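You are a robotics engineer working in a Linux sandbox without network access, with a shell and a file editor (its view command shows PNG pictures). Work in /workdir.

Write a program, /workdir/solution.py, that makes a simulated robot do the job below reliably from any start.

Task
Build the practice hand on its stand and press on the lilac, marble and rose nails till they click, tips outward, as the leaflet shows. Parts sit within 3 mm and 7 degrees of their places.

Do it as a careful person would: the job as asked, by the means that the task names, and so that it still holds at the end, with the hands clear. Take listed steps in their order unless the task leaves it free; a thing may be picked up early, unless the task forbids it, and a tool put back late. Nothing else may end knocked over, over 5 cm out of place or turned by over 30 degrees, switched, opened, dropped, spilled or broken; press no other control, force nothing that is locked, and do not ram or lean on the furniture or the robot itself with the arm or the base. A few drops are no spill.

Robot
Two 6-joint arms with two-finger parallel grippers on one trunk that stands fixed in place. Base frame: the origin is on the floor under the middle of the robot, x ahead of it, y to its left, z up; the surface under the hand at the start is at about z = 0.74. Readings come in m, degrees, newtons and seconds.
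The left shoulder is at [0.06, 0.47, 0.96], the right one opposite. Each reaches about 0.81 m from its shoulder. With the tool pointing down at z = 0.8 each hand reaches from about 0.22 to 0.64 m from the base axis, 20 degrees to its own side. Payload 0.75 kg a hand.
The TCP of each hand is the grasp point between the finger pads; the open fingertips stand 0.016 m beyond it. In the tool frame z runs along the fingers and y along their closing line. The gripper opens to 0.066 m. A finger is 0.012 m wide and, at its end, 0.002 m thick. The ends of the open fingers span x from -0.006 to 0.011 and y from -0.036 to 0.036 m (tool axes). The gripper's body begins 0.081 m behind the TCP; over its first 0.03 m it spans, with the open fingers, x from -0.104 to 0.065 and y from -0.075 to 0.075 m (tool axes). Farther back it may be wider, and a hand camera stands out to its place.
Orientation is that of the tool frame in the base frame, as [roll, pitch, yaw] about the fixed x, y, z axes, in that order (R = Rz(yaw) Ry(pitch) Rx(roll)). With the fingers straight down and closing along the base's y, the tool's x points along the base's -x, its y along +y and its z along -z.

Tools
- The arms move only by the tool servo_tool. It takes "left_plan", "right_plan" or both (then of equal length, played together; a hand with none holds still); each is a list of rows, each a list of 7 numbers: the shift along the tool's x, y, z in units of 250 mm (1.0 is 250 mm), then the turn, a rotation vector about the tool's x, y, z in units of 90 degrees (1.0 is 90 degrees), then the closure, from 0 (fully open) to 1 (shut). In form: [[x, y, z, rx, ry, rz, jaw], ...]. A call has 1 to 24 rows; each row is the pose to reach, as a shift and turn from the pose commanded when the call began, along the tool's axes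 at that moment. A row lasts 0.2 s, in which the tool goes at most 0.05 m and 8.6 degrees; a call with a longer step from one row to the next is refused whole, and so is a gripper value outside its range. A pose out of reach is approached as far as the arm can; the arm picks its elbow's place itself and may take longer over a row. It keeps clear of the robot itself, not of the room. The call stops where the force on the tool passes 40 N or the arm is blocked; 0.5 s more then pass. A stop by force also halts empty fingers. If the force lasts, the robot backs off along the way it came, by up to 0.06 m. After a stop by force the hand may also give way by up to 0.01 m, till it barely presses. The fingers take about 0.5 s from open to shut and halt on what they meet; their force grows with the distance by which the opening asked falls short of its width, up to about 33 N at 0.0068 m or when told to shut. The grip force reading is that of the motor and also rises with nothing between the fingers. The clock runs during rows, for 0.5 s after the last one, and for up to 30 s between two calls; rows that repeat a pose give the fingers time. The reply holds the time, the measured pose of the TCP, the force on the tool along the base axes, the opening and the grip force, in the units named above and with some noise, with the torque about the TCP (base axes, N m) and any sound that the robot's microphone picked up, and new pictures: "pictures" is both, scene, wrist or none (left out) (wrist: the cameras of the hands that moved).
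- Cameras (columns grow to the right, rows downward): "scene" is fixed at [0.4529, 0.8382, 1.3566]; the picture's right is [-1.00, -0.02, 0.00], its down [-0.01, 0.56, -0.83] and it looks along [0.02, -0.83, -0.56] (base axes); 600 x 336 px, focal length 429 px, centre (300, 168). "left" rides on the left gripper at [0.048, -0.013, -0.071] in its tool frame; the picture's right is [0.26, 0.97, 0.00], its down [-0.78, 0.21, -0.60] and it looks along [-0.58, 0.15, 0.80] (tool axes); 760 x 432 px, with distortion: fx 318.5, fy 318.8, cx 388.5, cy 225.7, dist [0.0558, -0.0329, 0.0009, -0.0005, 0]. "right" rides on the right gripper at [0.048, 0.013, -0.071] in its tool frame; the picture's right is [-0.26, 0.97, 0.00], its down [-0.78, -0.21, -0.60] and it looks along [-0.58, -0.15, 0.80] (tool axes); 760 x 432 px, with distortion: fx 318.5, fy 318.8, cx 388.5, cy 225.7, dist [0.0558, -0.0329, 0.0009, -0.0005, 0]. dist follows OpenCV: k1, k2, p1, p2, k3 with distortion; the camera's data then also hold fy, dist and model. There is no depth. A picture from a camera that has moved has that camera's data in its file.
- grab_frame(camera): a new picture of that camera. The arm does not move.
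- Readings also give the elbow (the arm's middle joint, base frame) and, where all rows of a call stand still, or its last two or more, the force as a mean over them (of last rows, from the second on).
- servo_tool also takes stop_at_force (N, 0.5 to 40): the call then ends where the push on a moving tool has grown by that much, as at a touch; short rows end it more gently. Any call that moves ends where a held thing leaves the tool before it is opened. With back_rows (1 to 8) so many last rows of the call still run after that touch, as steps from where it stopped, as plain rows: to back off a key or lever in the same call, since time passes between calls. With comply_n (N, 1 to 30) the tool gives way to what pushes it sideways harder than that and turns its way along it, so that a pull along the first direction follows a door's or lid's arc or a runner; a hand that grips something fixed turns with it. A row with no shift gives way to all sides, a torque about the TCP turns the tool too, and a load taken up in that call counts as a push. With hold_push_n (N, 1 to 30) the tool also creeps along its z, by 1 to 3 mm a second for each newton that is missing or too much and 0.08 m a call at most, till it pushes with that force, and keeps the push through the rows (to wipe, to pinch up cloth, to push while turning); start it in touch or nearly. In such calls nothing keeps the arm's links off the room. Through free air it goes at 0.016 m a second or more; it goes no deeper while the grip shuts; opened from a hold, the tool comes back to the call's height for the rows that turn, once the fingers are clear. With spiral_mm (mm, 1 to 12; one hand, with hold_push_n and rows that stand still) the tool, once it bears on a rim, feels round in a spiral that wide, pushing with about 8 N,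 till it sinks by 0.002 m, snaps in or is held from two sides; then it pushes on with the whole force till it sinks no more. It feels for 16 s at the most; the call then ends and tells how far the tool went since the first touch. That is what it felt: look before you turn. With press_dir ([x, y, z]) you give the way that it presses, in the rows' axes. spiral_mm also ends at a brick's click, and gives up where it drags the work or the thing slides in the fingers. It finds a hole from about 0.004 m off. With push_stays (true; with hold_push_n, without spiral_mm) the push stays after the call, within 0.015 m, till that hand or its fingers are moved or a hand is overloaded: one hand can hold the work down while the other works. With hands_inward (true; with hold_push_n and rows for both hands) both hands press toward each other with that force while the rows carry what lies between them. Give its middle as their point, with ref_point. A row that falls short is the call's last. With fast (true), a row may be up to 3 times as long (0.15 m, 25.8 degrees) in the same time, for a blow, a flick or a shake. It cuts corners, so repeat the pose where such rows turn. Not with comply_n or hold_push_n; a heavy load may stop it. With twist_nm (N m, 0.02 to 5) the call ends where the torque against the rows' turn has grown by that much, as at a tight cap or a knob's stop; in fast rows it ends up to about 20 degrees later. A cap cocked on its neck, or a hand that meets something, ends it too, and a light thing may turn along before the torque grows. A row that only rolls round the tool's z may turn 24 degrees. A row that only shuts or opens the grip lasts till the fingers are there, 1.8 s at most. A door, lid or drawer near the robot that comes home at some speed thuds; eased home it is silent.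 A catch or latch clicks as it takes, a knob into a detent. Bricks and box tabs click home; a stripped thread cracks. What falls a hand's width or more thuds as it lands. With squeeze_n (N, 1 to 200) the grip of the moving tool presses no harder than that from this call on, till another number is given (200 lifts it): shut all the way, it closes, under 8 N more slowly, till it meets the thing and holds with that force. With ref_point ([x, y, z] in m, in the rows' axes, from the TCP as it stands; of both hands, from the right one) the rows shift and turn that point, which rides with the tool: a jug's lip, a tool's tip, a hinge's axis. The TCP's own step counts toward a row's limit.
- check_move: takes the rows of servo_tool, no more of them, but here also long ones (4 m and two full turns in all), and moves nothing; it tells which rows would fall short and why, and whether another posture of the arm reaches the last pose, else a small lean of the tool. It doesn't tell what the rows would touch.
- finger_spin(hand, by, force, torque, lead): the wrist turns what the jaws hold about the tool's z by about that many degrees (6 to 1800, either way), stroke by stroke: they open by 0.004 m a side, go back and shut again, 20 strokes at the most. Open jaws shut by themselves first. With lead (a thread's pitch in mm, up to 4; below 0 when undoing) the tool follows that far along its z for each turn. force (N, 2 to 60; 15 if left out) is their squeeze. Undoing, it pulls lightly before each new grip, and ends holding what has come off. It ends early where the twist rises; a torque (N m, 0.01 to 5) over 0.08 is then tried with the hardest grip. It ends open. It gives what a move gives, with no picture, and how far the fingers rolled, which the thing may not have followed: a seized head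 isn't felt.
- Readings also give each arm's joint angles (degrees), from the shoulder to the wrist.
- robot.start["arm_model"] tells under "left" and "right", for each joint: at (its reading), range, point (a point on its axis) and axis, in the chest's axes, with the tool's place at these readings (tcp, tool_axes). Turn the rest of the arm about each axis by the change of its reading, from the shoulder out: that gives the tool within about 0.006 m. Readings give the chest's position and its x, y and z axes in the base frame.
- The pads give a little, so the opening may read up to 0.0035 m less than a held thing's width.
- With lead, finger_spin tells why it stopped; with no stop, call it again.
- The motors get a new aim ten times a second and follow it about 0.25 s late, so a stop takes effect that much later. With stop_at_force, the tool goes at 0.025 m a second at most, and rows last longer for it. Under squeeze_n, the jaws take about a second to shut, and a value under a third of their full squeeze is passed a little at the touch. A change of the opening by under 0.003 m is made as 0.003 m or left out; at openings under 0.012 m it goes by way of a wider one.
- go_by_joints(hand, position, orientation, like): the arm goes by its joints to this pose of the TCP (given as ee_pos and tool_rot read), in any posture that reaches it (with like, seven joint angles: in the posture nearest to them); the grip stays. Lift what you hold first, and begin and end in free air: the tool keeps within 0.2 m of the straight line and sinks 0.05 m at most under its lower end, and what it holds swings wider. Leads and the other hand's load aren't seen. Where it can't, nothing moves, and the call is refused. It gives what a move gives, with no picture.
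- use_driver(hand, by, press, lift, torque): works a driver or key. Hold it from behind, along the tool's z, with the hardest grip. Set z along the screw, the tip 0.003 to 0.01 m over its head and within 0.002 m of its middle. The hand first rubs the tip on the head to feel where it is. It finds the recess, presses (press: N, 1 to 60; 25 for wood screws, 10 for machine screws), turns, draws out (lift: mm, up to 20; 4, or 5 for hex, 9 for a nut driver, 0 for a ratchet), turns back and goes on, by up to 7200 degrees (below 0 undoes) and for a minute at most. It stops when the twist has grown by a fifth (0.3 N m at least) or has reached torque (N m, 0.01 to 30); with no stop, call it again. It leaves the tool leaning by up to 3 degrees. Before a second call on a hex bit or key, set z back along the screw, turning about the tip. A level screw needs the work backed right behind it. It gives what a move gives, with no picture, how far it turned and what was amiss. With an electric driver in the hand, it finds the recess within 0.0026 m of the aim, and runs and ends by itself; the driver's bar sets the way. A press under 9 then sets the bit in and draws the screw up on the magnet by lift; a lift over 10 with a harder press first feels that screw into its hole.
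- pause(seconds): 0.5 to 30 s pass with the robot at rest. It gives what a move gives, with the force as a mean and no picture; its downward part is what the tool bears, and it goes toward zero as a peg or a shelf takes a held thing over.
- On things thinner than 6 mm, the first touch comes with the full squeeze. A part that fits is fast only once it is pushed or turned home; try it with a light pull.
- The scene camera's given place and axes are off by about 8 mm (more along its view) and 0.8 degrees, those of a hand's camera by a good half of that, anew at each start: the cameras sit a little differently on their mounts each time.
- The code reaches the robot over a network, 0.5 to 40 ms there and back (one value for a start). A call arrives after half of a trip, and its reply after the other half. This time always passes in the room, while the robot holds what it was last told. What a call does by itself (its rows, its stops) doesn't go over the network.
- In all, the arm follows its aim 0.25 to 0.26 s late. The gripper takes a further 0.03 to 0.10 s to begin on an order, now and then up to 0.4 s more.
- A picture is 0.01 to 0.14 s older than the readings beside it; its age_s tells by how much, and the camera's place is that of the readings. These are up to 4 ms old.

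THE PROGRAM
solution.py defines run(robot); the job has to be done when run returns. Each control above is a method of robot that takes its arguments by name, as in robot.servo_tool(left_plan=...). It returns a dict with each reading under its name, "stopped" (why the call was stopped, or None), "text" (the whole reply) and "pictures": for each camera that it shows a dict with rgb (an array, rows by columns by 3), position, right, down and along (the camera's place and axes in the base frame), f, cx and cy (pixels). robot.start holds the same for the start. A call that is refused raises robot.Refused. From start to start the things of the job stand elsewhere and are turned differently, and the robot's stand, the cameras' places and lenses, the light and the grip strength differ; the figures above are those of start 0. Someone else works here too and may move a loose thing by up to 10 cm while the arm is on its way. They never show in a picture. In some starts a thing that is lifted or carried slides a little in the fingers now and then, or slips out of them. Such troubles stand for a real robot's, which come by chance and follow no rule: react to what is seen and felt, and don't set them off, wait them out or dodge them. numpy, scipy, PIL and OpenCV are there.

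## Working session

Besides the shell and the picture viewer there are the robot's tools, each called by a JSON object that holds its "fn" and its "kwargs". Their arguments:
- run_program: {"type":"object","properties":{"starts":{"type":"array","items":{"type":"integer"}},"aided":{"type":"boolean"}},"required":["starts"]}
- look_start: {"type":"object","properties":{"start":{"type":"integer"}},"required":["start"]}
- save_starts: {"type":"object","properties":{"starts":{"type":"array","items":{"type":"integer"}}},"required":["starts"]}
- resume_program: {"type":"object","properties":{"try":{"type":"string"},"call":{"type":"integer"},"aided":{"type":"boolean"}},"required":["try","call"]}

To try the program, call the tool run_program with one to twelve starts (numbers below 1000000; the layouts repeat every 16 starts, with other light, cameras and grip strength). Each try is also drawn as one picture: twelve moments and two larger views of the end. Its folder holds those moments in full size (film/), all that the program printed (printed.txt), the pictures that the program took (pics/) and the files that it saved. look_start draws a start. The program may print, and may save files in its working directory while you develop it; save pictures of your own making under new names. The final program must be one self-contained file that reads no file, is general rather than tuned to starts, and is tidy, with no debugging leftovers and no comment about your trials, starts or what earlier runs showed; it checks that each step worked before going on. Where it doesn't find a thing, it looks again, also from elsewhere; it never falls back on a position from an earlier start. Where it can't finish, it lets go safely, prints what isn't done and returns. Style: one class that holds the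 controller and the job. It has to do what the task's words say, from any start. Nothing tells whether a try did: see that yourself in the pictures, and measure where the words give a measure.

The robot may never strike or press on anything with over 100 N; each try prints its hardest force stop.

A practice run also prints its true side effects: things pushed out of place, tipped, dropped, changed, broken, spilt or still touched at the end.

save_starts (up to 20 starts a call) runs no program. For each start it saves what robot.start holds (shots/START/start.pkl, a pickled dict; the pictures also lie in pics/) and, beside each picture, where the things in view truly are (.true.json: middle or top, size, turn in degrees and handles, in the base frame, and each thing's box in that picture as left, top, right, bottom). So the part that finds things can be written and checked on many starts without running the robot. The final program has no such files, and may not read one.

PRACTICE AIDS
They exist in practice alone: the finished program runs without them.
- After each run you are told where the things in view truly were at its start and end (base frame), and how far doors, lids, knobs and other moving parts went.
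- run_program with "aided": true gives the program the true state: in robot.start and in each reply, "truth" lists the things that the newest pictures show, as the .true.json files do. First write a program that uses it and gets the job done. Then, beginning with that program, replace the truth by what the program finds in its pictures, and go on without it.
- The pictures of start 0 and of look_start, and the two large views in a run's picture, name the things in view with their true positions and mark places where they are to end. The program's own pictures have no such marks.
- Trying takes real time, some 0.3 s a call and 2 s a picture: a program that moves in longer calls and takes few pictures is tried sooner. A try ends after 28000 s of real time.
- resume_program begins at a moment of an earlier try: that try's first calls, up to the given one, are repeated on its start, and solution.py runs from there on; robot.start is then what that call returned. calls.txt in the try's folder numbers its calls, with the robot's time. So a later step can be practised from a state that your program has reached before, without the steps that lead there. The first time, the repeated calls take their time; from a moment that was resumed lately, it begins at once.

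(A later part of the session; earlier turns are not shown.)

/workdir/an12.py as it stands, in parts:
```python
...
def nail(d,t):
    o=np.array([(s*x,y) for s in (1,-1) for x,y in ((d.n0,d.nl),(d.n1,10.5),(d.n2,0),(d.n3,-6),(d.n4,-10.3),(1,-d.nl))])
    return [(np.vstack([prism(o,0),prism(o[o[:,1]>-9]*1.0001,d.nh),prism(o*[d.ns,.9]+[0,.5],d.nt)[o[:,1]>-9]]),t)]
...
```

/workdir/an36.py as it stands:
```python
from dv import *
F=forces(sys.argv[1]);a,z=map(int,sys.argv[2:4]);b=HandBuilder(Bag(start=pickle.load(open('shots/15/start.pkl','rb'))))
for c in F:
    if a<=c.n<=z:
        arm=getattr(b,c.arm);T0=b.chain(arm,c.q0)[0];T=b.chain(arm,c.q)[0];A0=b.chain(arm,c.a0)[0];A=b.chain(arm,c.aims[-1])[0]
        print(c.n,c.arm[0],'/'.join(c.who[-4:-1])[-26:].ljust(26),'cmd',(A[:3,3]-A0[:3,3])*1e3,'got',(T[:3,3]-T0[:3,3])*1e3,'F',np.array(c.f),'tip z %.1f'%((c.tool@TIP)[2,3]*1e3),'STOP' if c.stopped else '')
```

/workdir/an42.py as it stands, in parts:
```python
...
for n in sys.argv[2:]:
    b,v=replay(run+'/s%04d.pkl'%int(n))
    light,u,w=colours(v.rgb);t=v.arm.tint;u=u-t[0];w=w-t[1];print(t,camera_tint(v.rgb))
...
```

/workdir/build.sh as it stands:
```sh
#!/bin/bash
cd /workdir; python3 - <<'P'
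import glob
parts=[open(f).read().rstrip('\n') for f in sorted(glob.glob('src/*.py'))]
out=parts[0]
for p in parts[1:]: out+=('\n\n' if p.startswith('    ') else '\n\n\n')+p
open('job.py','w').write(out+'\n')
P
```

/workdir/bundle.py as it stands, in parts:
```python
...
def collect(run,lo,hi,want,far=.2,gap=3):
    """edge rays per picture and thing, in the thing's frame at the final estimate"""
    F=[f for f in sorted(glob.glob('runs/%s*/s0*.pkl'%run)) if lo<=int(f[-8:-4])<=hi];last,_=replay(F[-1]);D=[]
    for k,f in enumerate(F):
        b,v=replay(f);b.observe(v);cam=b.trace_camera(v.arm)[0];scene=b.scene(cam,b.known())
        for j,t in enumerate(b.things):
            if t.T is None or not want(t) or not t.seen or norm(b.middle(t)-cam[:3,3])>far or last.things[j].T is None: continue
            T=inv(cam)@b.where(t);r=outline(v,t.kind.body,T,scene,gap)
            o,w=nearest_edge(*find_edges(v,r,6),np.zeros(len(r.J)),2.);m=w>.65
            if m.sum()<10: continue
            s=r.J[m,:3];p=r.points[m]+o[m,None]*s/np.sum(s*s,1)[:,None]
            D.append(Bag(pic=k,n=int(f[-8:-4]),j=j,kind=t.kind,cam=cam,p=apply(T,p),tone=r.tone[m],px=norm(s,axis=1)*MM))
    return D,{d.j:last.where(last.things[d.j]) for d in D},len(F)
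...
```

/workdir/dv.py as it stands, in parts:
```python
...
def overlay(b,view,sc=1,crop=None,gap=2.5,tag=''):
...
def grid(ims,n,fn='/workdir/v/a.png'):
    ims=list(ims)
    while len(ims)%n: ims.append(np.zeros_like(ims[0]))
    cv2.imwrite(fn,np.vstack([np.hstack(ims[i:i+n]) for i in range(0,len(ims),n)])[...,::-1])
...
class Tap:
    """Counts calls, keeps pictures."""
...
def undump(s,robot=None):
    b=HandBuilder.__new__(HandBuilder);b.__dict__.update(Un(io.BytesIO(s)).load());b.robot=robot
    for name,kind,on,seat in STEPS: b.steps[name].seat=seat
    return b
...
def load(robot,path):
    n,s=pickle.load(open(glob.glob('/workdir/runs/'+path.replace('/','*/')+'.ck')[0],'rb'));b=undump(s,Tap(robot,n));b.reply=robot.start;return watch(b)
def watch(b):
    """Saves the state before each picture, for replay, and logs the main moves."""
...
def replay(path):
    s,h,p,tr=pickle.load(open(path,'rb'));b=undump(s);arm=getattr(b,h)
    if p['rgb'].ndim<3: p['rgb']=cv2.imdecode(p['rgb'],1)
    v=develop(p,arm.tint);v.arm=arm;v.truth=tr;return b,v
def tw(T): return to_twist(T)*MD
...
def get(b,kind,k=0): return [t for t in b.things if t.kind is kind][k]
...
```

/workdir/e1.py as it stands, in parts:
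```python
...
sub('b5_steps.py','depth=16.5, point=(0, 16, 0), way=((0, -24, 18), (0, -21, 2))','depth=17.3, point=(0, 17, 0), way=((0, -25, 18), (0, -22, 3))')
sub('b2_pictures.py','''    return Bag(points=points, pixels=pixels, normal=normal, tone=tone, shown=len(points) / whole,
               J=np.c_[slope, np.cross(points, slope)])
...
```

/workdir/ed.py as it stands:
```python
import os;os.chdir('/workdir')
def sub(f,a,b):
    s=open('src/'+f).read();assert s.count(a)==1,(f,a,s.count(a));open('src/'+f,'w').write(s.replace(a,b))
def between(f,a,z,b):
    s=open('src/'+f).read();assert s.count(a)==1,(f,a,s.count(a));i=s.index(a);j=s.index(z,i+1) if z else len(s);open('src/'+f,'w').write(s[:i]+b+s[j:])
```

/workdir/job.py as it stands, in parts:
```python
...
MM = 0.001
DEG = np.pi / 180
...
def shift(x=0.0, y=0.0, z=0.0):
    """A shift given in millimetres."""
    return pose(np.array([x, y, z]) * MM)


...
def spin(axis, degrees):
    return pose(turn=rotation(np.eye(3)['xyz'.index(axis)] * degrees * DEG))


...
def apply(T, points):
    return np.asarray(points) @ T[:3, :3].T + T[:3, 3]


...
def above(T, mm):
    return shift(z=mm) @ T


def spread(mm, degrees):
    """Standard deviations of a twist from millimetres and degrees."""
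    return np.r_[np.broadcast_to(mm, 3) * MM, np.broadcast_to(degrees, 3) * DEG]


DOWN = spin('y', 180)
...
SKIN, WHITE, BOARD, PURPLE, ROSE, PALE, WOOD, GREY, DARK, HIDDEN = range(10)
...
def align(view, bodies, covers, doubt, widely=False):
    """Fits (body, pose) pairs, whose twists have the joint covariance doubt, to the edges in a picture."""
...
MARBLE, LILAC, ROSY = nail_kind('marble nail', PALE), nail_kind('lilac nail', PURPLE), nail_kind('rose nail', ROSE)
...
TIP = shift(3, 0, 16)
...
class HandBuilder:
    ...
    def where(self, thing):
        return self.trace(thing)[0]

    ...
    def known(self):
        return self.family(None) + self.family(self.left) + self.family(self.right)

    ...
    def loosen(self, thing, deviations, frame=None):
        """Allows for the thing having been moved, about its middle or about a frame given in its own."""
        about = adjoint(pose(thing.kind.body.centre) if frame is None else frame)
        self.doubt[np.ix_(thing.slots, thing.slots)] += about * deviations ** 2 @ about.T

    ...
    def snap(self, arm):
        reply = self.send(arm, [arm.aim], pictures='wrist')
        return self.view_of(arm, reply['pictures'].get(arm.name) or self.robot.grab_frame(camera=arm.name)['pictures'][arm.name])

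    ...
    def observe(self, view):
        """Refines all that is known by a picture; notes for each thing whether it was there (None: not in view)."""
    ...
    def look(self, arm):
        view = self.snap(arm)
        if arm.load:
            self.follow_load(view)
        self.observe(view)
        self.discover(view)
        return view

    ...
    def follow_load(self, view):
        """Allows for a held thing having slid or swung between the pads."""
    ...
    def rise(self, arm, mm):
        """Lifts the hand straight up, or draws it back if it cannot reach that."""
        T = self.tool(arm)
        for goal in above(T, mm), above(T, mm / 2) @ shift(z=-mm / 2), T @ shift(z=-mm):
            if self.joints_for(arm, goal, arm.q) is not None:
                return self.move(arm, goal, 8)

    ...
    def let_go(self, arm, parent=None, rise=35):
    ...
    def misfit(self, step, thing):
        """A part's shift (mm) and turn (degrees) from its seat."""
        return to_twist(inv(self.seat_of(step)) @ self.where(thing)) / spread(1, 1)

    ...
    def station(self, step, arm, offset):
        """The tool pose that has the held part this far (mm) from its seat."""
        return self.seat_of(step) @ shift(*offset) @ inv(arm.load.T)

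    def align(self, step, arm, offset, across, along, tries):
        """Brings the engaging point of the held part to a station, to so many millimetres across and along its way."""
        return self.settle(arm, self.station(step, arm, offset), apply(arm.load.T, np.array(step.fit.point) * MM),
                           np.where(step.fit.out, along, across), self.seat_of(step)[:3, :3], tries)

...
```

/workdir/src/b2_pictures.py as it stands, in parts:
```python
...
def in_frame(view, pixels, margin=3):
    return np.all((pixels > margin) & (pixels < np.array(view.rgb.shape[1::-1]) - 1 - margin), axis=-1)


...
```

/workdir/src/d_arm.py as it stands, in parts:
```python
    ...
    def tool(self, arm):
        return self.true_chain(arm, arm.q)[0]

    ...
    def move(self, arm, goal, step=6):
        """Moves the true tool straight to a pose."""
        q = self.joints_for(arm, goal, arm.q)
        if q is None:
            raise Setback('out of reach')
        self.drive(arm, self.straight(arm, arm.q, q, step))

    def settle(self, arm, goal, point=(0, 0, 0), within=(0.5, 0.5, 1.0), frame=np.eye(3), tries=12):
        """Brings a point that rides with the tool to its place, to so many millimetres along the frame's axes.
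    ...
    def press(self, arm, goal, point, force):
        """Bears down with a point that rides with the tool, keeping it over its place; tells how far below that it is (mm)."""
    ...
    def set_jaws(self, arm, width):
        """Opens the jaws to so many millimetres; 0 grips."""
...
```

```bash
cd /workdir && cut -c1-220 runs/035*/log.txt; python3 an36.py 035 445 480
```

```text
 441    0s == ring nail failures 0
 441    1s grasp marble nail right cost 11 lean 0 at [372.3 -91.  758. ] relay
 443    5s   look r stan:0.87/0.1 medi:0.75/0.2 marb:0.88/1.0 lila:0.88/1.0 lila:0.88/1.0 rose:0.88/0.5 
 445    8s   look r marb:0.86/1.0 lila:0.88/0.5 lila:0.88/0.9 rose:0.88/1.0 
 453   17s   width 13.0 [ 0.1 -0.2  0.9 -0.  -0.   0. ]
 453   17s put_down [326. -88. 739.]
 460   31s let_go
 465   39s   look r crad:0.63/0.2 long:0.70/0.2 medi:0.80/0.7 thum:0.62/0.4 marb:0.75/1.0 lila:0.88/1.0 lila:0.88/0.7 rose:0.88/0.5 
 465   40s grasp marble nail left cost 2 lean 23 at [325.6 -84.5 738.5] 
 470   51s   look l stan:0.87/0.0 marb:0.71/1.0 lila:0.80/1.0 lila:0.87/1.0 rose:0.88/1.0 
 472   54s   look l marb:0.63/1.0 lila:0.80/1.0 lila:0.87/0.7 rose:0.85/1.0 
 479   61s   press l 3.3333333333333335 sunk -2.0 [ 0.9 -2.2  1.3] 
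 480   62s   press l 5.0 sunk -1.8 [-1.9  4.9  3.5] 
 481   63s   press l 6.666666666666667 sunk -1.8 [ 4.4 -5.3  7.9] 
 483   65s   width 12.3 [-0.2  0.9 -1.9  0.3  0.   0. ]
 483   65s present
 486   70s   look l lila:0.79/0.6 marb:0.70/0.6 
 489   79s   look l stan:0.84/0.3 crad:0.73/0.4 palm:0.76/0.2 long:0.74/0.5 marb:0.61/0.8 medi:0.81/0.4 medi:0.74/0.7 shor:0.78/0.4 thum:0.78/0.4 marb:0.78/0.6  | off [-0.6 -2.5 19.   0.9 -0.2 -0.1]
 491   85s   look l stan:0.81/0.3 crad:0.70/0.4 palm:0.24/0.2 long:0.74/0.4 marb:0.56/0.8 medi:0.64/0.3 medi:0.74/0.7 shor:0.73/0.2 marb:0.61/0.6  | off [ 0.2 -2.3  7.4 -0.2 -0.3 -0.2]
 491   85s hold_palm
 494   97s   look r stan:0.82/0.4 crad:0.69/0.4 palm:0.83/0.6 long:0.83/0.2 medi:0.87/0.7 shor:0.87/0.7 thum:0.84/0.7  | off [ 0.8 -1.3  8.8 -0.  -0.3 -0.1]
 499  107s   press r 6 sunk -0.5 [3.4 3.3 5.1]  | off [ 1.1 -1.   9.5  0.  -0.4 -0.1]
 500  111s   press r 12 sunk -0.3 [-0.8 -1.7 12.7]  | off [ 1.1 -1.   9.5  0.  -0.4 -0.1]
 501  115s   press r 18 sunk -0.2 [-4.4 -4.4 18.5]  | off [ 1.1 -1.   9.5  0.  -0.4 -0.1]
 502  118s   look l stan:0.84/0.3 crad:0.71/0.4 palm:0.66/0.2 long:0.73/0.4 marb:0.58/0.8 medi:0.72/0.3 medi:0.75/0.7 shor:0.81/0.2 thum:0.76/0.2 marb:0.70/0.6  | off [ 1.  -0.6  9.6  0.1 -0.7 -0.3]
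 504  126s   aligned  | off [ 0.4 -0.4  3.6  0.7 -0.1  0.3]
 505  130s   press l 2 sunk -2.7 [-4.   5.1  0.5]  | off [-1.1 -1.6  2.7 -0.1 -0.   0.3]
 506  133s   press l 4 sunk -1.4 [-3.9  5.8  1.2]  | off [-1.2 -3.1  1.4 -0.5  0.   0.4]
 507  138s   press l 6 sunk 1.0 [-3.4  5.   2.5]  | off [-1.6 -2.5 -0.9 -0.5  0.3  0.3]
 508  142s   press l 8 sunk 1.1 [-5.3  3.9  6.1]  | off [-0.4 -1.8 -1.1 -0.3 -0.   0.3]
 509  146s   press l 11 sunk 1.5 [-5.8  4.1  9.8]  | off [ 0.3 -1.8 -1.5 -0.3  0.1  0.2]
 510  150s   press l 14 sunk 2.0 [-1.3  0.8 12.4]  | off [ 0.3 -1.8 -2.  -0.3 -0.   0.1]
 511  153s   press l 17 sunk 2.1 [-4.8  2.  17.6]  | off [ 0.6 -1.5 -2.1 -0.2 -0.2  0.3]
 512  157s   press l 20 sunk 2.1 [-6.2  6.6 18.3]  | off [ 0.5 -1.4 -2.1 -0.3 -0.1  0.2]
 513  162s   press l 23 sunk 2.3 [-6.5  7.8 20.4]  | off [ 0.6 -1.4 -2.3 -0.5 -0.2  0.2]
 514  166s   press l 26 sunk 2.6 [-6.5  4.1 25.8]  | off [ 0.7 -1.2 -2.6 -0.3 -0.2  0.5]
 515  171s   press l 29 sunk 2.7 [-6.8  4.4 31.8]  | off [ 0.6 -1.2 -2.7 -0.1  0.   0. ]
 516  175s   press l 32 sunk 2.8 [-5.5  3.6 33.6]  | off [ 0.4 -1.2 -2.7 -0.3 -0.2  0.3]
 516  175s   !! in press_on the ring nail did not click
 516  175s recover
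 520  190s review
 524  203s   look l stan:0.88/0.6 crad:0.66/0.5 palm:0.76/0.3 long:0.66/0.6 marb:0.85/1.0 medi:0.69/0.8 medi:0.80/0.6 shor:0.72/0.7 marb:0.82/0.6 
 524  203s == ring nail failures 1
 524  203s present
 526  208s   look l stan:0.88/0.6 crad:0.62/0.6 palm:0.73/0.3 long:0.71/0.7 marb:0.83/1.0 medi:0.71/0.8 medi:0.80/0.7 shor:0.73/0.8 lila:0.88/0.5 marb:0.83/0.6 
 528  215s   look l stan:0.84/0.3 crad:0.70/0.4 palm:0.75/0.2 long:0.82/0.4 marb:0.70/0.9 medi:0.71/0.3 medi:0.80/0.7 shor:0.81/0.2 thum:0.76/0.2 marb:0.72/0.6  | off [ 0.3 -2.6 16.5  1.  -0.4 -0.2]
 530  219s   look l stan:0.83/0.3 crad:0.70/0.4 palm:0.57/0.2 long:0.78/0.3 marb:0.68/0.9 medi:0.66/0.3 medi:0.82/0.6 shor:0.79/0.2 marb:0.51/0.6  | off [ 0.1 -0.5  6.8 -0.4  0.1 -0.2]
 530  219s hold_palm
 534  232s   look r stan:0.85/0.5 crad:0.64/0.4 palm:0.80/0.6 long:0.73/0.2 medi:0.88/0.5 medi:0.87/0.3 shor:0.87/0.7 thum:0.75/0.8 marb:0.50/0.5  | off [ 0.4 -2.3  8.3 -0.5 -0.8  0.2]
 538  243s   press r 6 sunk -1.3 [2.9 2.4 7.2]  | off [ 0.4 -2.1  8.6 -0.4 -0.9  0.2]
 539  247s   press r 12 sunk -1.1 [ 7.1  8.2 13. ]  | off [ 0.5 -2.1  8.6 -0.4 -0.9  0.1]
 540  250s   press r 18 sunk -1.0 [-1.5  0.7 17.4]  | off [ 0.4 -2.   8.8 -0.4 -0.9  0.2]
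 541  253s   look l stan:0.84/0.3 crad:0.72/0.4 palm:0.55/0.2 long:0.79/0.3 marb:0.72/0.9 medi:0.64/0.3 medi:0.82/0.6 shor:0.82/0.2 marb:0.51/0.6  | off [ 0.5 -1.5  8.6 -1.2 -1.1  0.2]
 551  291s   aligned  | off [-0.4 -0.3  4.3  0.6  0.4  0.4]
 552  295s   press l 2 sunk -4.1 [-2.   3.1  0. ]  | off [-0.7 -0.1  4.1  0.3  0.3  0.6]
 553  299s   press l 4 sunk -3.7 [ 1.2 -1.6  1.4]  | off [-0.2 -1.2  3.7 -0.1  0.   0.6]
 554  304s   press l 6 sunk -2.9 [0.6 0.1 2.1]  | off [-1.1 -1.5  3.  -0.4  0.2 -0. ]
 555  308s   press l 8 sunk -0.9 [-0.2  1.6  4.4]  | off [-1.3 -1.4  0.9 -0.5  0.1  0.1]
 556  312s   press l 11 sunk 0.3 [ 3.  -1.3  7.3]  | off [-0.2 -1.1 -0.2 -0.1 -0.2  0.4]
 557  316s   press l 14 sunk 0.8 [-1.8  1.9  9.5]  | off [-0.6 -1.6 -0.8 -0.2  0.1  0.3]
 558  320s   press l 17 sunk 0.9 [ 0.  -1.4 12.9]  | off [-0.8 -1.6 -0.9 -0.4 -0.1  0.4]
 559  325s   press l 20 sunk 1.1 [-3.6  5.3 15.2]  | off [-0.5 -1.7 -1.1 -0.3  0.   0.5]
 560  329s   press l 23 sunk 1.3 [-0.3  0.1 22.3]  | off [-0.4 -1.6 -1.2 -0.4  0.   0.2]
 561  334s   press l 26 sunk 1.3 [-4.3  4.9 24.5]  | off [-0.2 -1.6 -1.3 -0.4 -0.1  0.2]
 562  338s   press l 29 sunk 1.7 [-2.7  2.7 27.8]  | off [ 0.5 -1.1 -1.7 -0.1 -0.2  0.7]
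 563  343s   press l 32 sunk 2.7 [ 0.5 -2.6 30.6]  | off [ 0.6 -1.  -2.6 -0.3 -0.3  0.3]
 563  343s   !! in press_on the ring nail did not click
445 r fetch/grasp/look           cmd [0. 0. 0.] got [-0.2 -0.1  0.1] F [-2.  -2.7 -0.9] tip z 780.9 
446 r install/fetch/grasp        cmd [0. 0. 0.] got [0.1 0.3 0.1] F [ 2.5  1.2 -0.6] tip z 781.0 
447 r fetch/grasp/settle         cmd [-1.4 -1.6 -6.9] got [-1.1 -1.8 -7.4] F [-3.4 -3.7 -0.3] tip z 773.6 
448 r fetch/grasp/move           cmd [ -0.2   0.9 -14.6] got [ -0.4   1.6 -14.8] F [ 3.5  4.1 -1.8] tip z 758.7 
449 r fetch/grasp/settle         cmd [ 0.  -0.9 -1.8] got [ 0.6 -1.1 -0.3] F [-2.6 -2.9  0.1] tip z 758.4 
450 r fetch/grasp/settle         cmd [-0.8  0.  -1.4] got [-1.8 -0.6 -3.2] F [ 2.7  2.5 -0.5] tip z 755.2 
451 r fetch/grasp/settle         cmd [0.4 0.5 2. ] got [0.7 0.7 0.9] F [ 1.5  2.3 -0.3] tip z 756.2 
452 r install/fetch/grasp        cmd [0. 0. 0.] got [ 0.6  1.2 -0. ] F [3.6 5.7 1.1] tip z 756.1 
453 r install/fetch/grasp        cmd [0. 0. 0.] got [ 0.   0.1 -0. ] F [4.4 5.3 0.8] tip z 756.1 
454 r fetch/put_down/travel      cmd [-54.7  -2.   -6.7] got [-56.   -3.9  -3.6] F [-0.5 -1.   0.2] tip z 752.3 
455 r fetch/put_down/settle      cmd [ 1.3  2.  -5.2] got [ 1.6  2.1 -7.6] F [-0.1  0.1 -0.2] tip z 744.7 
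456 r fetch/put_down/settle      cmd [0.2 0.3 2.3] got [1.5 2.4 3.9] F [-0.5  0.4 -1.7] tip z 748.6 
457 r fetch/put_down/settle      cmd [-1.5 -2.2 -1.7] got [-2.7 -4.3 -3.4] F [ 0.5  3.1 -0.6] tip z 745.2 
458 r fetch/put_down/move        cmd [ 1.4  1.9 -2. ] got [3.8 2.9 0.2] F [-1.9 -3.4 -0.3] tip z 745.4 
459 r fetch/put_down/settle      cmd [-2.4 -1.2 -2.9] got [-4.6 -2.9 -4.8] F [-3. -4. -1.] tip z 740.6 
460 r fetch/put_down/settle      cmd [2.2 1.6 2.2] got [2.1 1.3 2.2] F [ 0.2  0.3 -1.8] tip z 742.7 
461 r fetch/put_down/let_go      cmd [0. 0. 0.] got [-0.4  0.3  0.1] F [-1.6 -2.1 -1.9] tip z 742.9 
462 r let_go/rise/move           cmd [-0.4 -0.8 34.9] got [ 1.5  1.7 37.5] F [ 2.8  3.6 -1.6] tip z 780.6 
463 r fetch/put_down/let_go      cmd [0. 0. 0.] got [ 0.1 -0.5 -0. ] F [ 0.8  0.9 -1.2] tip z 780.5 
464 r put_down/inspect/travel    cmd [-0.7 12.9 58.6] got [-1.3 13.3 58.4] F [-1.8 -3.  -0.5] tip z 842.4 
465 r put_down/inspect/look      cmd [0. 0. 0.] got [ 0.1 -0.   0.1] F [-2.3 -1.6 -2. ] tip z 842.5 
466 r grasp/park/travel          cmd [ -13.7 -286.6   85.9] got [ -10.3 -283.8   90.6] F [3.5 1.5 1.5] tip z 930.2 
467 l install/fetch/grasp        cmd [0. 0. 0.] got [-0.  -0.   0.1] F [-0.8 -0.9 -1.3] tip z 934.3 
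468 l fetch/grasp/travel         cmd [  12.1 -318.3 -118.8] got [  13.9 -312.3 -119.7] F [-4.9  7.1  2. ] tip z 815.1 
469 l fetch/grasp/travel         cmd [  3.4 -82.  -20.6] got [  2.2 -83.6 -31.6] F [-0.2  0.3 -0.6] tip z 783.6 
470 l fetch/grasp/look           cmd [0. 0. 0.] got [ 0.1 -0.1  0.1] F [-0.3  0.8 -0.4] tip z 783.7 
471 l fetch/grasp/move           cmd [  3.9 -48.1 -18.1] got [  3.  -47.5 -21.1] F [-2.1  3.4 -1.1] tip z 762.7 
472 l fetch/grasp/look           cmd [0. 0. 0.] got [-0.  -0.1  0.2] F [-1.8  3.7 -0.6] tip z 762.9 
473 l install/fetch/grasp        cmd [0. 0. 0.] got [ 0.7 -1.2  0.2] F [ 0.2 -1.4 -0.5] tip z 763.1 
474 l fetch/grasp/settle         cmd [-0.1  1.8 -5.9] got [ 0.5  2.5 -3.4] F [-5.   8.3  0. ] tip z 759.6 
475 l fetch/grasp/move           cmd [ -0.4  -1.1 -13.7] got [ -3.   -0.8 -15.4] F [ 1.8 -3.3 -1. ] tip z 744.2 
476 l fetch/grasp/settle         cmd [2.5 0.6 0.7] got [3.4 1.2 1. ] F [ 3.6 -5.5 -0.9] tip z 745.2 
477 l fetch/grasp/settle         cmd [-1.1 -0.5  0. ] got [-0.2 -0.1 -0. ] F [ 0.  -0.4 -1.3] tip z 745.2 
478 l fetch/grasp/settle         cmd [-0.6 -0.5  0.2] got [-0.3 -0.3  0.1] F [ 0.2  0.6 -0.3] tip z 745.3 
479 l fetch/grasp/bear_down      cmd [-1.6  3.2 -8.1] got [-0.1  0.9 -2.3] F [ 0.9 -2.2  1.3] tip z 743.0 
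480 l fetch/grasp/bear_down      cmd [-1.  1. -4.] got [-0.5 -0.4 -0.2] F [-1.9  4.9  3.5] tip z 742.8 
```

```bash
cd /workdir && python3 - <<'E'
from dv import *
ims=[]
for r,n in (('034',415),('035',472),('035',486),('035',502),('035',524),('035',541)):
    b,v=replay(glob.glob('runs/%s*'%r)[0]+'/s%04d.pkl'%n)
    if v.arm.load: b.follow_load(v)
    b.observe(v);ims.append(overlay(b,v,3,(290,80,480,250),tag=str(n),gap=4))
    if v.arm.load: print(n,tw(inv(v.arm.load.T)@TIP@DOWN)[:3], Rotation.from_matrix((inv(v.arm.load.T)@DOWN)[:3,:3]).as_euler('ZYX',degrees=True))
grid(ims,3)
E
ls runs/035*/film
```

```text
415 [-0.   3.8  3.8] [ 89.7 -39.4   0.1]
486 [0.3 2.6 2.9] [ 90.2 -24.3   0.1]
502 [0.3 2.5 2.8] [ 90.7 -23.6   1. ]
524 [0.4 2.1 2.9] [ 90.6 -20.3   1.1]
541 [0.5 2.6 2.5] [ 89.6 -19.6   2.5]
00_626s.png
01_660s.png
02_696s.png
03_733s.png
04_772s.png
05_817s.png
06_907s.png
07_959s.png
08_1010s.png
09_1064s.png
10_1121s.png
11_1138s.png
```

View /workdir/v/a.png

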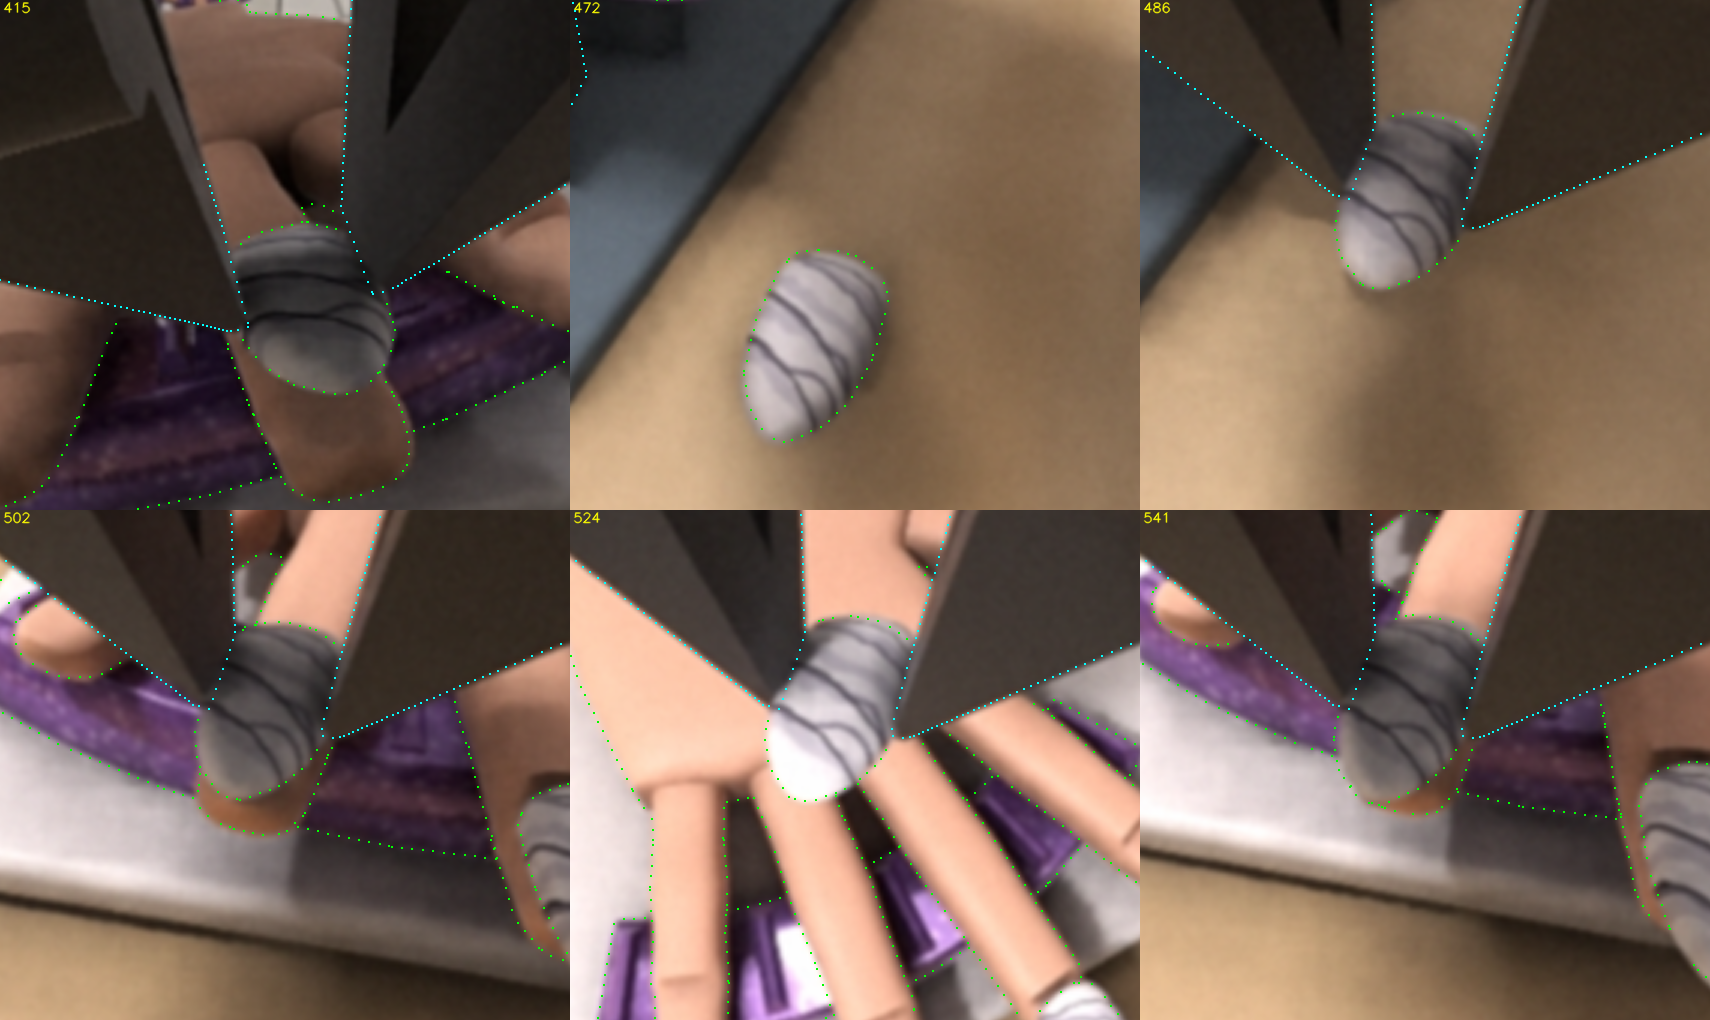

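```bash
cd /workdir && cat >> dv.py <<'E'
def from_picture(robot,run,n):
    """State at a picture of an earlier run."""
    s,h,p,tr=pickle.load(open(glob.glob('/workdir/runs/%s*'%run)[0]+'/s%04d.pkl'%n,'rb'));b=undump(s,Tap(robot,n));b.reply=robot.start;return watch(b)
def told(b,*names):
    tr=b.reply.get('truth') or []
    return ' '.join('%s %s y%.0f t%.0f;'%(t['name'][:6],np.array(t['centre'])*1e3,t['yaw'],t['tilt']) for t in tr if any(n in t['name'] for n in names))
E
cat > solution.py <<'E'
import sys; sys.path.insert(0,'/workdir')
from dv import *
def run(robot):
    b=from_picture(robot,'035',502);st=b.now=b.steps['ring nail'];arm=b.left;nail=arm.load
    T=lambda:print(told(b,'marble','medium','palm'))
    b.watch(arm,.7);T()
    b.align(st,arm,(0,1.5,3),.5,1,10);b.snap(arm);T()
    goal=b.station(st,arm,(0,1.5,0))
    for f in (4,8,12,17,22,27):
        b.press(arm,goal,apply(nail.T,(0,3*MM,0)),f)
        if b.clicks>1: print('click in jaws',f);break
    b.look(arm);T()
    b.let_go(arm,st.on.thing,15);b.loosen(nail,spread(1,3));b.look(arm);T();print(b.misfit(st,nail))
    if b.clicks>1: return
    b.set_jaws(arm,0)
    goal=b.where(nail)@shift(0,4,5.3+1+5*np.sin(24*DEG))@spin('z',90)@spin('y',-24)@DOWN@inv(TIP)
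    print(tw(inv(b.tool(arm))@goal))
    b.move(arm,above(goal,4));b.settle(arm,above(goal,2),TIP[:3,3],(.5,.5,1));b.look(arm);T()
    for f in (4,8,12,17,22,27,31):
        b.press(arm,goal,TIP[:3,3],f)
        if b.clicks>1: print('click on top',f);break
    b.look(arm);T();b.rise(arm,20);b.set_jaws(arm,66);b.look(arm);T()
E
```

```text
(no output)
```

{"fn": "resume_program", "kwargs": {"try": "035_start15", "call": 502, "aided": true}}

```text
start 15: the program ran to its end; ended at 1079 s after 36 calls; force stops 0; side effects: hand palm is still touched; picture: runs/036_start15/film.png
truly, at the start (base frame, m): hand stand middle [0.479, 0.081, 0.759], turned -93.0 degrees; purple cradle bar middle [0.37, 0.303, 0.756], turned -90.0 degrees; practice palm middle [0.482, 0.302, 0.758], turned -90.0 degrees; long practice finger middle [0.482, -0.09, 0.754], turned -90.0 degrees; practice thumb middle [0.496, -0.13, 0.755], turned -90.0 degrees; medium practice finger middle [0.487, -0.17, 0.754], turned -90.0 degrees; short practice finger middle [0.588, -0.223, 0.748], turned -57.0 degrees; medium practice finger middle [0.487, -0.25, 0.754], turned -90.0 degrees; marble nail middle [0.372, -0.09, 0.76], turned -90.0 degrees; lilac nail middle [0.372, -0.13, 0.76], turned -90.0 degrees; rose nail middle [0.372, -0.17, 0.76], turned -90.0 degrees; marble nail middle [0.372, -0.21, 0.76], turned -90.0 degrees; lilac nail middle [0.372, -0.25, 0.76], turned -90.0 degrees; finger board middle [0.445, -0.17, 0.749], turned -90.0 degrees; palm board middle [0.448, 0.303, 0.743], turned -90.0 degrees; leaflet middle [0.752, 0.121, 0.873], turned -82.0 degrees
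truly, at the end (base frame, m): hand stand middle [0.479, 0.081, 0.759], turned -93.0 degrees; purple cradle bar middle [0.414, 0.095, 0.76], turned -93.0 degrees; practice palm middle [0.507, 0.084, 0.777], turned -93.0 degrees; long practice finger middle [0.409, 0.081, 0.775], turned -88.0 degrees; practice thumb middle [0.474, 0.029, 0.775], turned -42.0 degrees; medium practice finger middle [0.416, 0.109, 0.775], turned -101.0 degrees; short practice finger middle [0.431, 0.133, 0.775], turned -114.0 degrees; medium practice finger middle [0.42, 0.053, 0.775], turned -74.0 degrees; marble nail middle [0.375, 0.117, 0.78], turned -98.0 degrees; lilac nail middle [0.372, -0.13, 0.76], turned -90.0 degrees; marble nail middle [0.363, 0.079, 0.78], turned -88.0 degrees; palm board middle [0.448, 0.303, 0.743], turned -90.0 degrees; finger board middle [0.445, -0.17, 0.749], turned -90.0 degrees; leaflet middle [0.752, 0.121, 0.873], turned -82.0 degrees
practi [507.  84. 777.] y-93 t0; medium [416. 109. 775.] y-101 t1; medium [419.  54. 775.] y-73 t0; marble [374. 116. 790.] y-99 t7; marble [363.  79. 780.] y-88 t0; palm b [448. 303. 743.] y-90 t0;
practi [507.  84. 776.] y-93 t0; medium [416. 109. 775.] y-101 t3; medium [419.  54. 775.] y-73 t0; marble [375. 117. 783.] y-99 t6; marble [363.  79. 780.] y-88 t0; palm b [448. 303. 743.] y-90 t0;
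practi [507.  84. 777.] y-93 t2; medium [416. 109. 775.] y-101 t3; medium [419.  54. 775.] y-74 t0; marble [374. 117. 779.] y-99 t7; marble [362.  79. 780.] y-88 t1; palm b [448. 303. 743.] y-90 t0;
practi [507.  84. 777.] y-93 t0; medium [416. 109. 775.] y-101 t0; medium [419.  54. 775.] y-73 t0; marble [374. 117. 780.] y-98 t0; marble [363.  79. 780.] y-87 t0; palm b [448. 303. 743.] y-90 t0;
[ -0.    2.1   1.4 -17.5   0.7   2.6]
[-5.3 -1.4  9.8 -0.6 16.4 -0.8]
practi [507.  84. 776.] y-93 t0; medium [416. 109. 775.] y-101 t0; medium [419.  54. 775.] y-73 t0; marble [374. 117. 780.] y-98 t0; marble [363.  79. 780.] y-87 t0; palm b [448. 303. 743.] y-90 t0;
click on top 22
practi [507.  84. 777.] y-93 t2; medium [416. 109. 775.] y-101 t2; medium [419.  54. 775.] y-73 t0; marble [374. 116. 779.] y-98 t2; marble [362.  79. 780.] y-87 t1; palm b [448. 303. 743.] y-90 t0;
practi [507.  84. 777.] y-93 t1; medium [416. 109. 775.] y-101 t1; medium [420.  53. 775.] y-74 t0; marble [375. 117. 780.] y-98 t1; marble [363.  79. 780.] y-88 t0; palm b [448. 303. 743.] y-90 t0;
```

```bash
cd /workdir && cut -c1-220 runs/036*/log.txt
```

```text
 503    2s   look l stan:0.83/0.3 crad:0.70/0.4 palm:0.73/0.2 long:0.76/0.4 marb:0.60/0.8 medi:0.71/0.3 medi:0.78/0.7 shor:0.81/0.3 thum:0.75/0.2 marb:0.65/0.6  | off [ 1.1 -0.5  9.5  0.1 -0.7 -0.3]
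 509   23s   aligned  | off [-0.2  1.2  2.3  1.1  0.3 -0.2]
 511   29s   press l 4 sunk -1.1 [-3.8  6.1  1.6]  | off [-1.8 -0.   1.1  0.1  0.1  0.2]
 512   32s   press l 8 sunk -0.3 [-0.2 -2.2  4.9]  | off [-1.6  1.   0.3 -0.2  0.2  0.5]
 513   36s   press l 12 sunk 0.0 [-1.2  1.8  8.5]  | off [-1.2  0.6 -0.  -0.3  0.1  0.3]
 514   41s   press l 17 sunk 1.2 [ 0.5 -0.1 12.7]  | off [-0.5 -0.  -1.2 -0.4 -0.1  0.4]
 515   46s   press l 22 sunk 1.8 [-0.8  1.7 20.1]  | off [-0.6 -0.2 -1.8 -0.4 -0.1  0.4]
 516   50s   press l 27 sunk 2.0 [-2.1  3.  26.4]  | off [-0.1 -0.2 -1.9 -0.4 -0.3  0.4]
 517   53s   look l stan:0.80/0.3 crad:0.68/0.4 palm:0.75/0.2 long:0.73/0.3 marb:0.52/0.8 medi:0.42/0.3 medi:0.72/0.6 marb:0.59/0.5  | off [  0.3   2.6   0.6 -18.   -0.9   0.7]
 517   53s let_go
 522   71s   look l stan:0.85/0.4 crad:0.69/0.5 palm:0.73/0.5 long:0.73/0.4 marb:0.74/0.9 medi:0.49/0.6 marb:0.47/1.0 medi:0.75/0.4 shor:0.79/0.7 
 528   90s   look l stan:0.83/0.2 crad:0.55/0.4 long:0.79/0.4 marb:0.82/1.0 medi:0.32/0.2 marb:0.33/0.7 medi:0.75/0.6 shor:0.84/0.2 
 529   94s   press l 4 sunk -2.0 [-2.6  3.   2.1] 
 530   97s   press l 8 sunk 1.4 [-3.6  3.6  1. ] 
 531  101s   press l 12 sunk 2.9 [-3.2  3.   5.7] 
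 532  105s   press l 17 sunk 3.5 [ 1.  -0.1 13.4] 
 533  110s    >> heard: snap
 533  110s   press l 22 sunk 4.0 [-2.1  1.8 18.6] 
 534  113s   look l stan:0.83/0.2 crad:0.59/0.4 long:0.76/0.4 marb:0.80/1.0 medi:0.31/0.1 marb:0.15/0.7 medi:0.76/0.6 shor:0.76/0.1 
 538  128s   look l stan:0.86/0.4 crad:0.66/0.5 palm:0.76/0.5 long:0.80/0.5 marb:0.80/1.0 medi:0.65/0.6 marb:0.51/0.9 medi:0.75/0.4 shor:0.73/0.7 
```

```bash
cd /workdir && python3 - <<'E'
from dv import *
ims=[]
for r,n in (('036',510),('036',517),('036',522),('036',528),('036',534),('036',538)):
    b,v=replay(glob.glob('runs/%s*'%r)[0]+'/s%04d.pkl'%n)
    if v.arm.load: b.follow_load(v)
    b.observe(v);ims.append(overlay(b,v,3,(290,70,480,260),tag=str(n),gap=4))
grid(ims,3)
E
```

```text
(no output)
```

View /workdir/v/a.png

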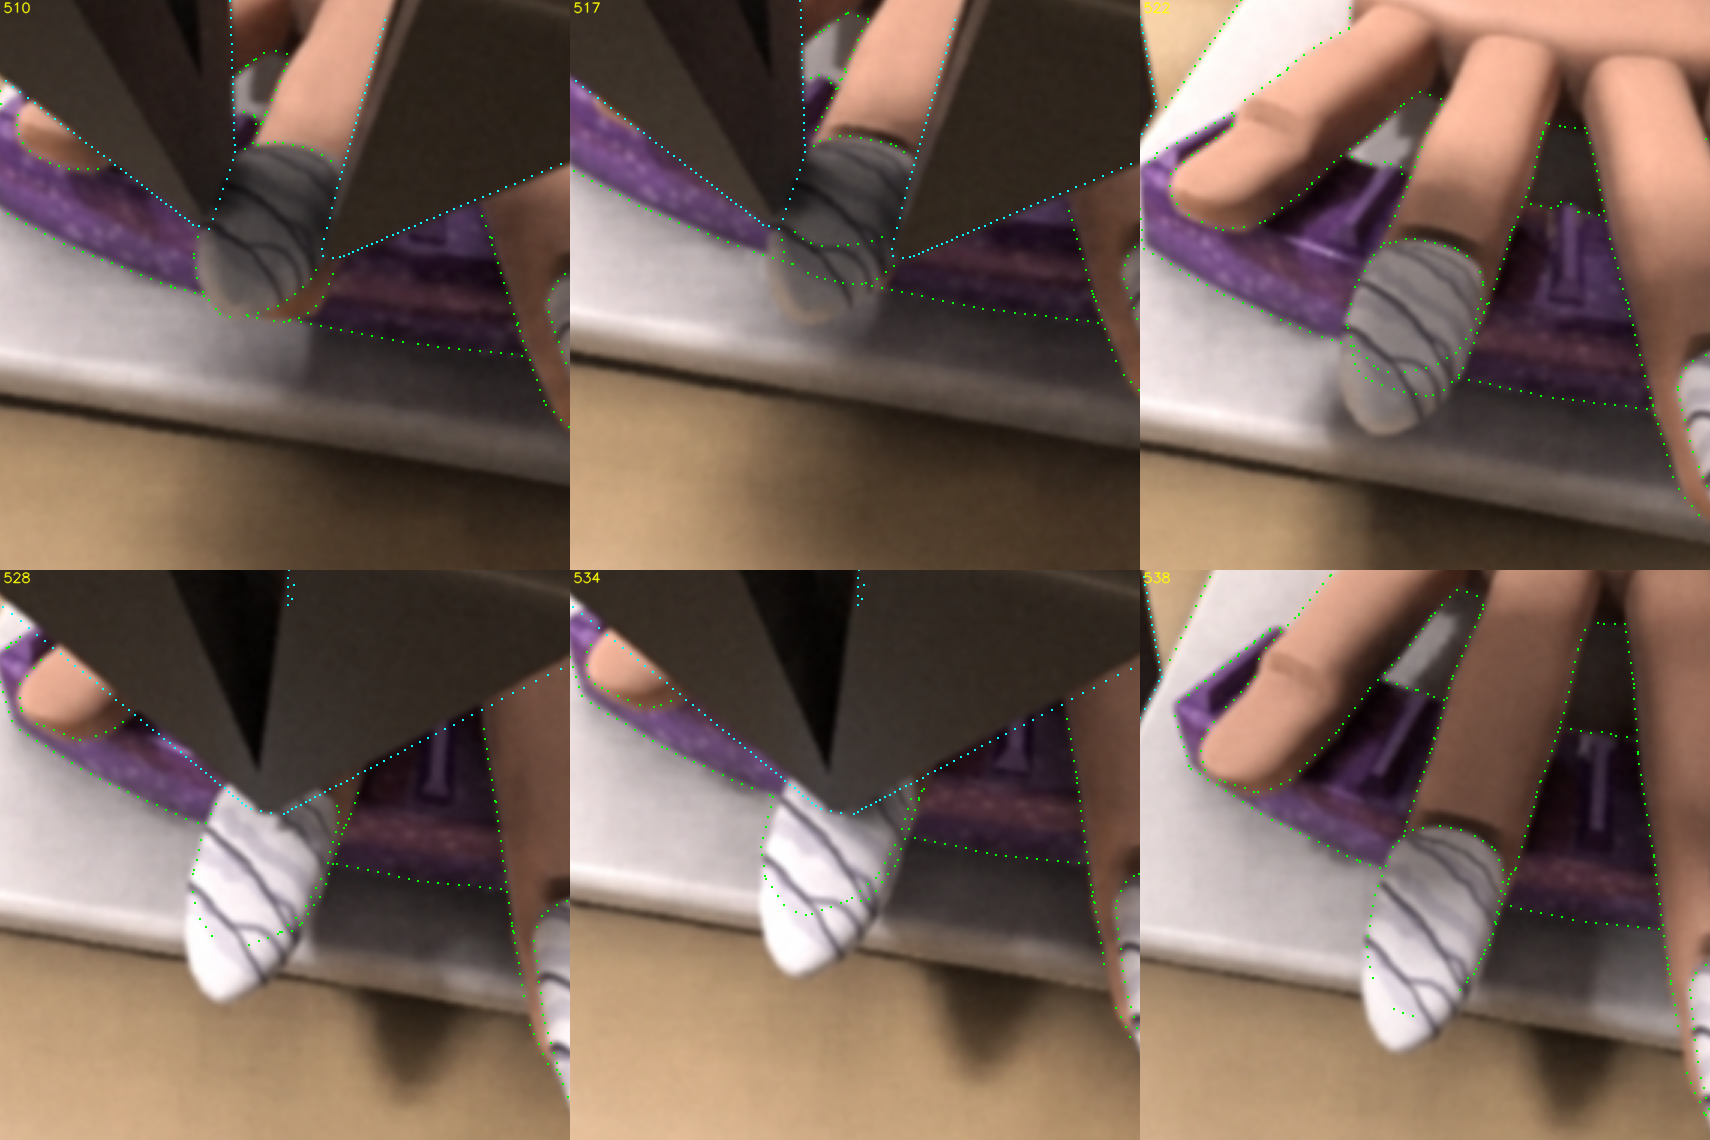

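```bash
cd /workdir && python3 - <<'E'
import sys;sys.path.insert(0,'/workdir')
from ed import *
sub('b2_pictures.py',"""    keep = in_frame(view, pixels) & (rays[:, 2] > 0.02) & (behind != tone) & (behind != HIDDEN) & \\
        ((depth - 1) * norm(rays, axis=1) > -1.5 * MM)""","""    blends = (behind == tone) | (behind == HIDDEN) | (tone == PALE) & np.isin(behind, (WHITE, GREY))
    keep = in_frame(view, pixels) & (rays[:, 2] > 0.02) & ~blends & ((depth - 1) * norm(rays, axis=1) > -1.5 * MM)""")
E
cat > an45.py <<'E'
from dv import *
for r,ns in (('034',(393,401,405,415,441,459)),('035',(465,470,472,486,489,491,502,524,530,541)),('036',(510,517)),('032',(103,147,174,232,296))):
  for n in ns:
    b,v=replay(glob.glob('runs/%s*'%r)[0]+'/s%04d.pkl'%n)
    if v.arm.load: b.follow_load(v)
    b.observe(v);print(n,' '.join('%s %.2f'%(t.kind.name[:2],t.hit) for t in b.known() if (t.kind is MARBLE or r=='032' and t.kind.group=='finger') and t.seen is not None),end=' | ')
print()
E
for th in 4.3 4.0 3.8; do sed -i -E "s/PALE: neutral \* expit\(\(light - [0-9.]+\)/PALE: neutral * expit((light - $th)/" src/b2_pictures.py; ./build.sh; echo $th; python3 an45.py; done
```

```text
4.3
393 ma 0.80 | 401 ma 0.80 | 405 ma 0.78 | 415 ma 0.75 | 441 ma 0.78 | 459 ma 0.86 | 465  | 470 ma 0.71 | 472 ma 0.63 | 486 ma 0.70 | 489 ma 0.76 ma 0.78 | 491 ma 0.73 ma 0.67 | 502 ma 0.70 ma 0.70 | 524 ma 0.86 ma 0.82 | 530 ma 0.72 ma 0.66 | 541 ma 0.74 ma 0.66 | 510 ma 0.67 ma 0.59 | 517 ma 0.66 ma 0.61 | 103 lo 0.87 me 0.86 me 0.85 sh 0.83 th 0.85 | 147 lo 0.80 | 174 me 0.86 sh 0.77 th 0.80 | 232 lo 0.77 me 0.72 me 0.82 ma 0.86 ma 0.87 | 296 sh 0.84 th 0.78 | 
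4.0
393 ma 0.81 | 401 ma 0.82 | 405 ma 0.82 | 415 ma 0.82 | 441 ma 0.78 | 459 ma 0.86 | 465  | 470 ma 0.73 | 472 ma 0.65 | 486 ma 0.76 | 489 ma 0.76 ma 0.81 | 491 ma 0.74 ma 0.69 | 502 ma 0.70 ma 0.73 | 524 ma 0.86 ma 0.82 | 530 ma 0.73 ma 0.70 | 541 ma 0.75 ma 0.70 | 510 ma 0.68 ma 0.65 | 517 ma 0.68 ma 0.64 | 103 lo 0.87 me 0.86 me 0.85 sh 0.83 th 0.85 | 147 lo 0.80 | 174 me 0.86 sh 0.77 th 0.80 | 232 lo 0.77 me 0.72 me 0.82 ma 0.81 ma 0.77 | 296 sh 0.84 th 0.80 | 
3.8
393 ma 0.80 | 401 ma 0.83 | 405 ma 0.82 | 415 ma 0.82 | 441 ma 0.78 | 459 ma 0.86 | 465  | 470 ma 0.73 | 472 ma 0.65 | 486 ma 0.77 | 489 ma 0.76 ma 0.81 | 491 ma 0.74 ma 0.70 | 502 ma 0.70 ma 0.73 | 524 ma 0.86 ma 0.82 | 530 ma 0.73 ma 0.70 | 541 ma 0.75 ma 0.70 | 510 ma 0.69 ma 0.67 | 517 ma 0.68 ma 0.65 | 103 lo 0.87 me 0.86 me 0.85 sh 0.83 th 0.84 | 147 lo 0.80 | 174 me 0.86 sh 0.77 th 0.80 | 232 lo 0.76 me 0.73 me 0.82 ma 0.78 ma 0.64 | 296 sh 0.84 th 0.81 | 
```

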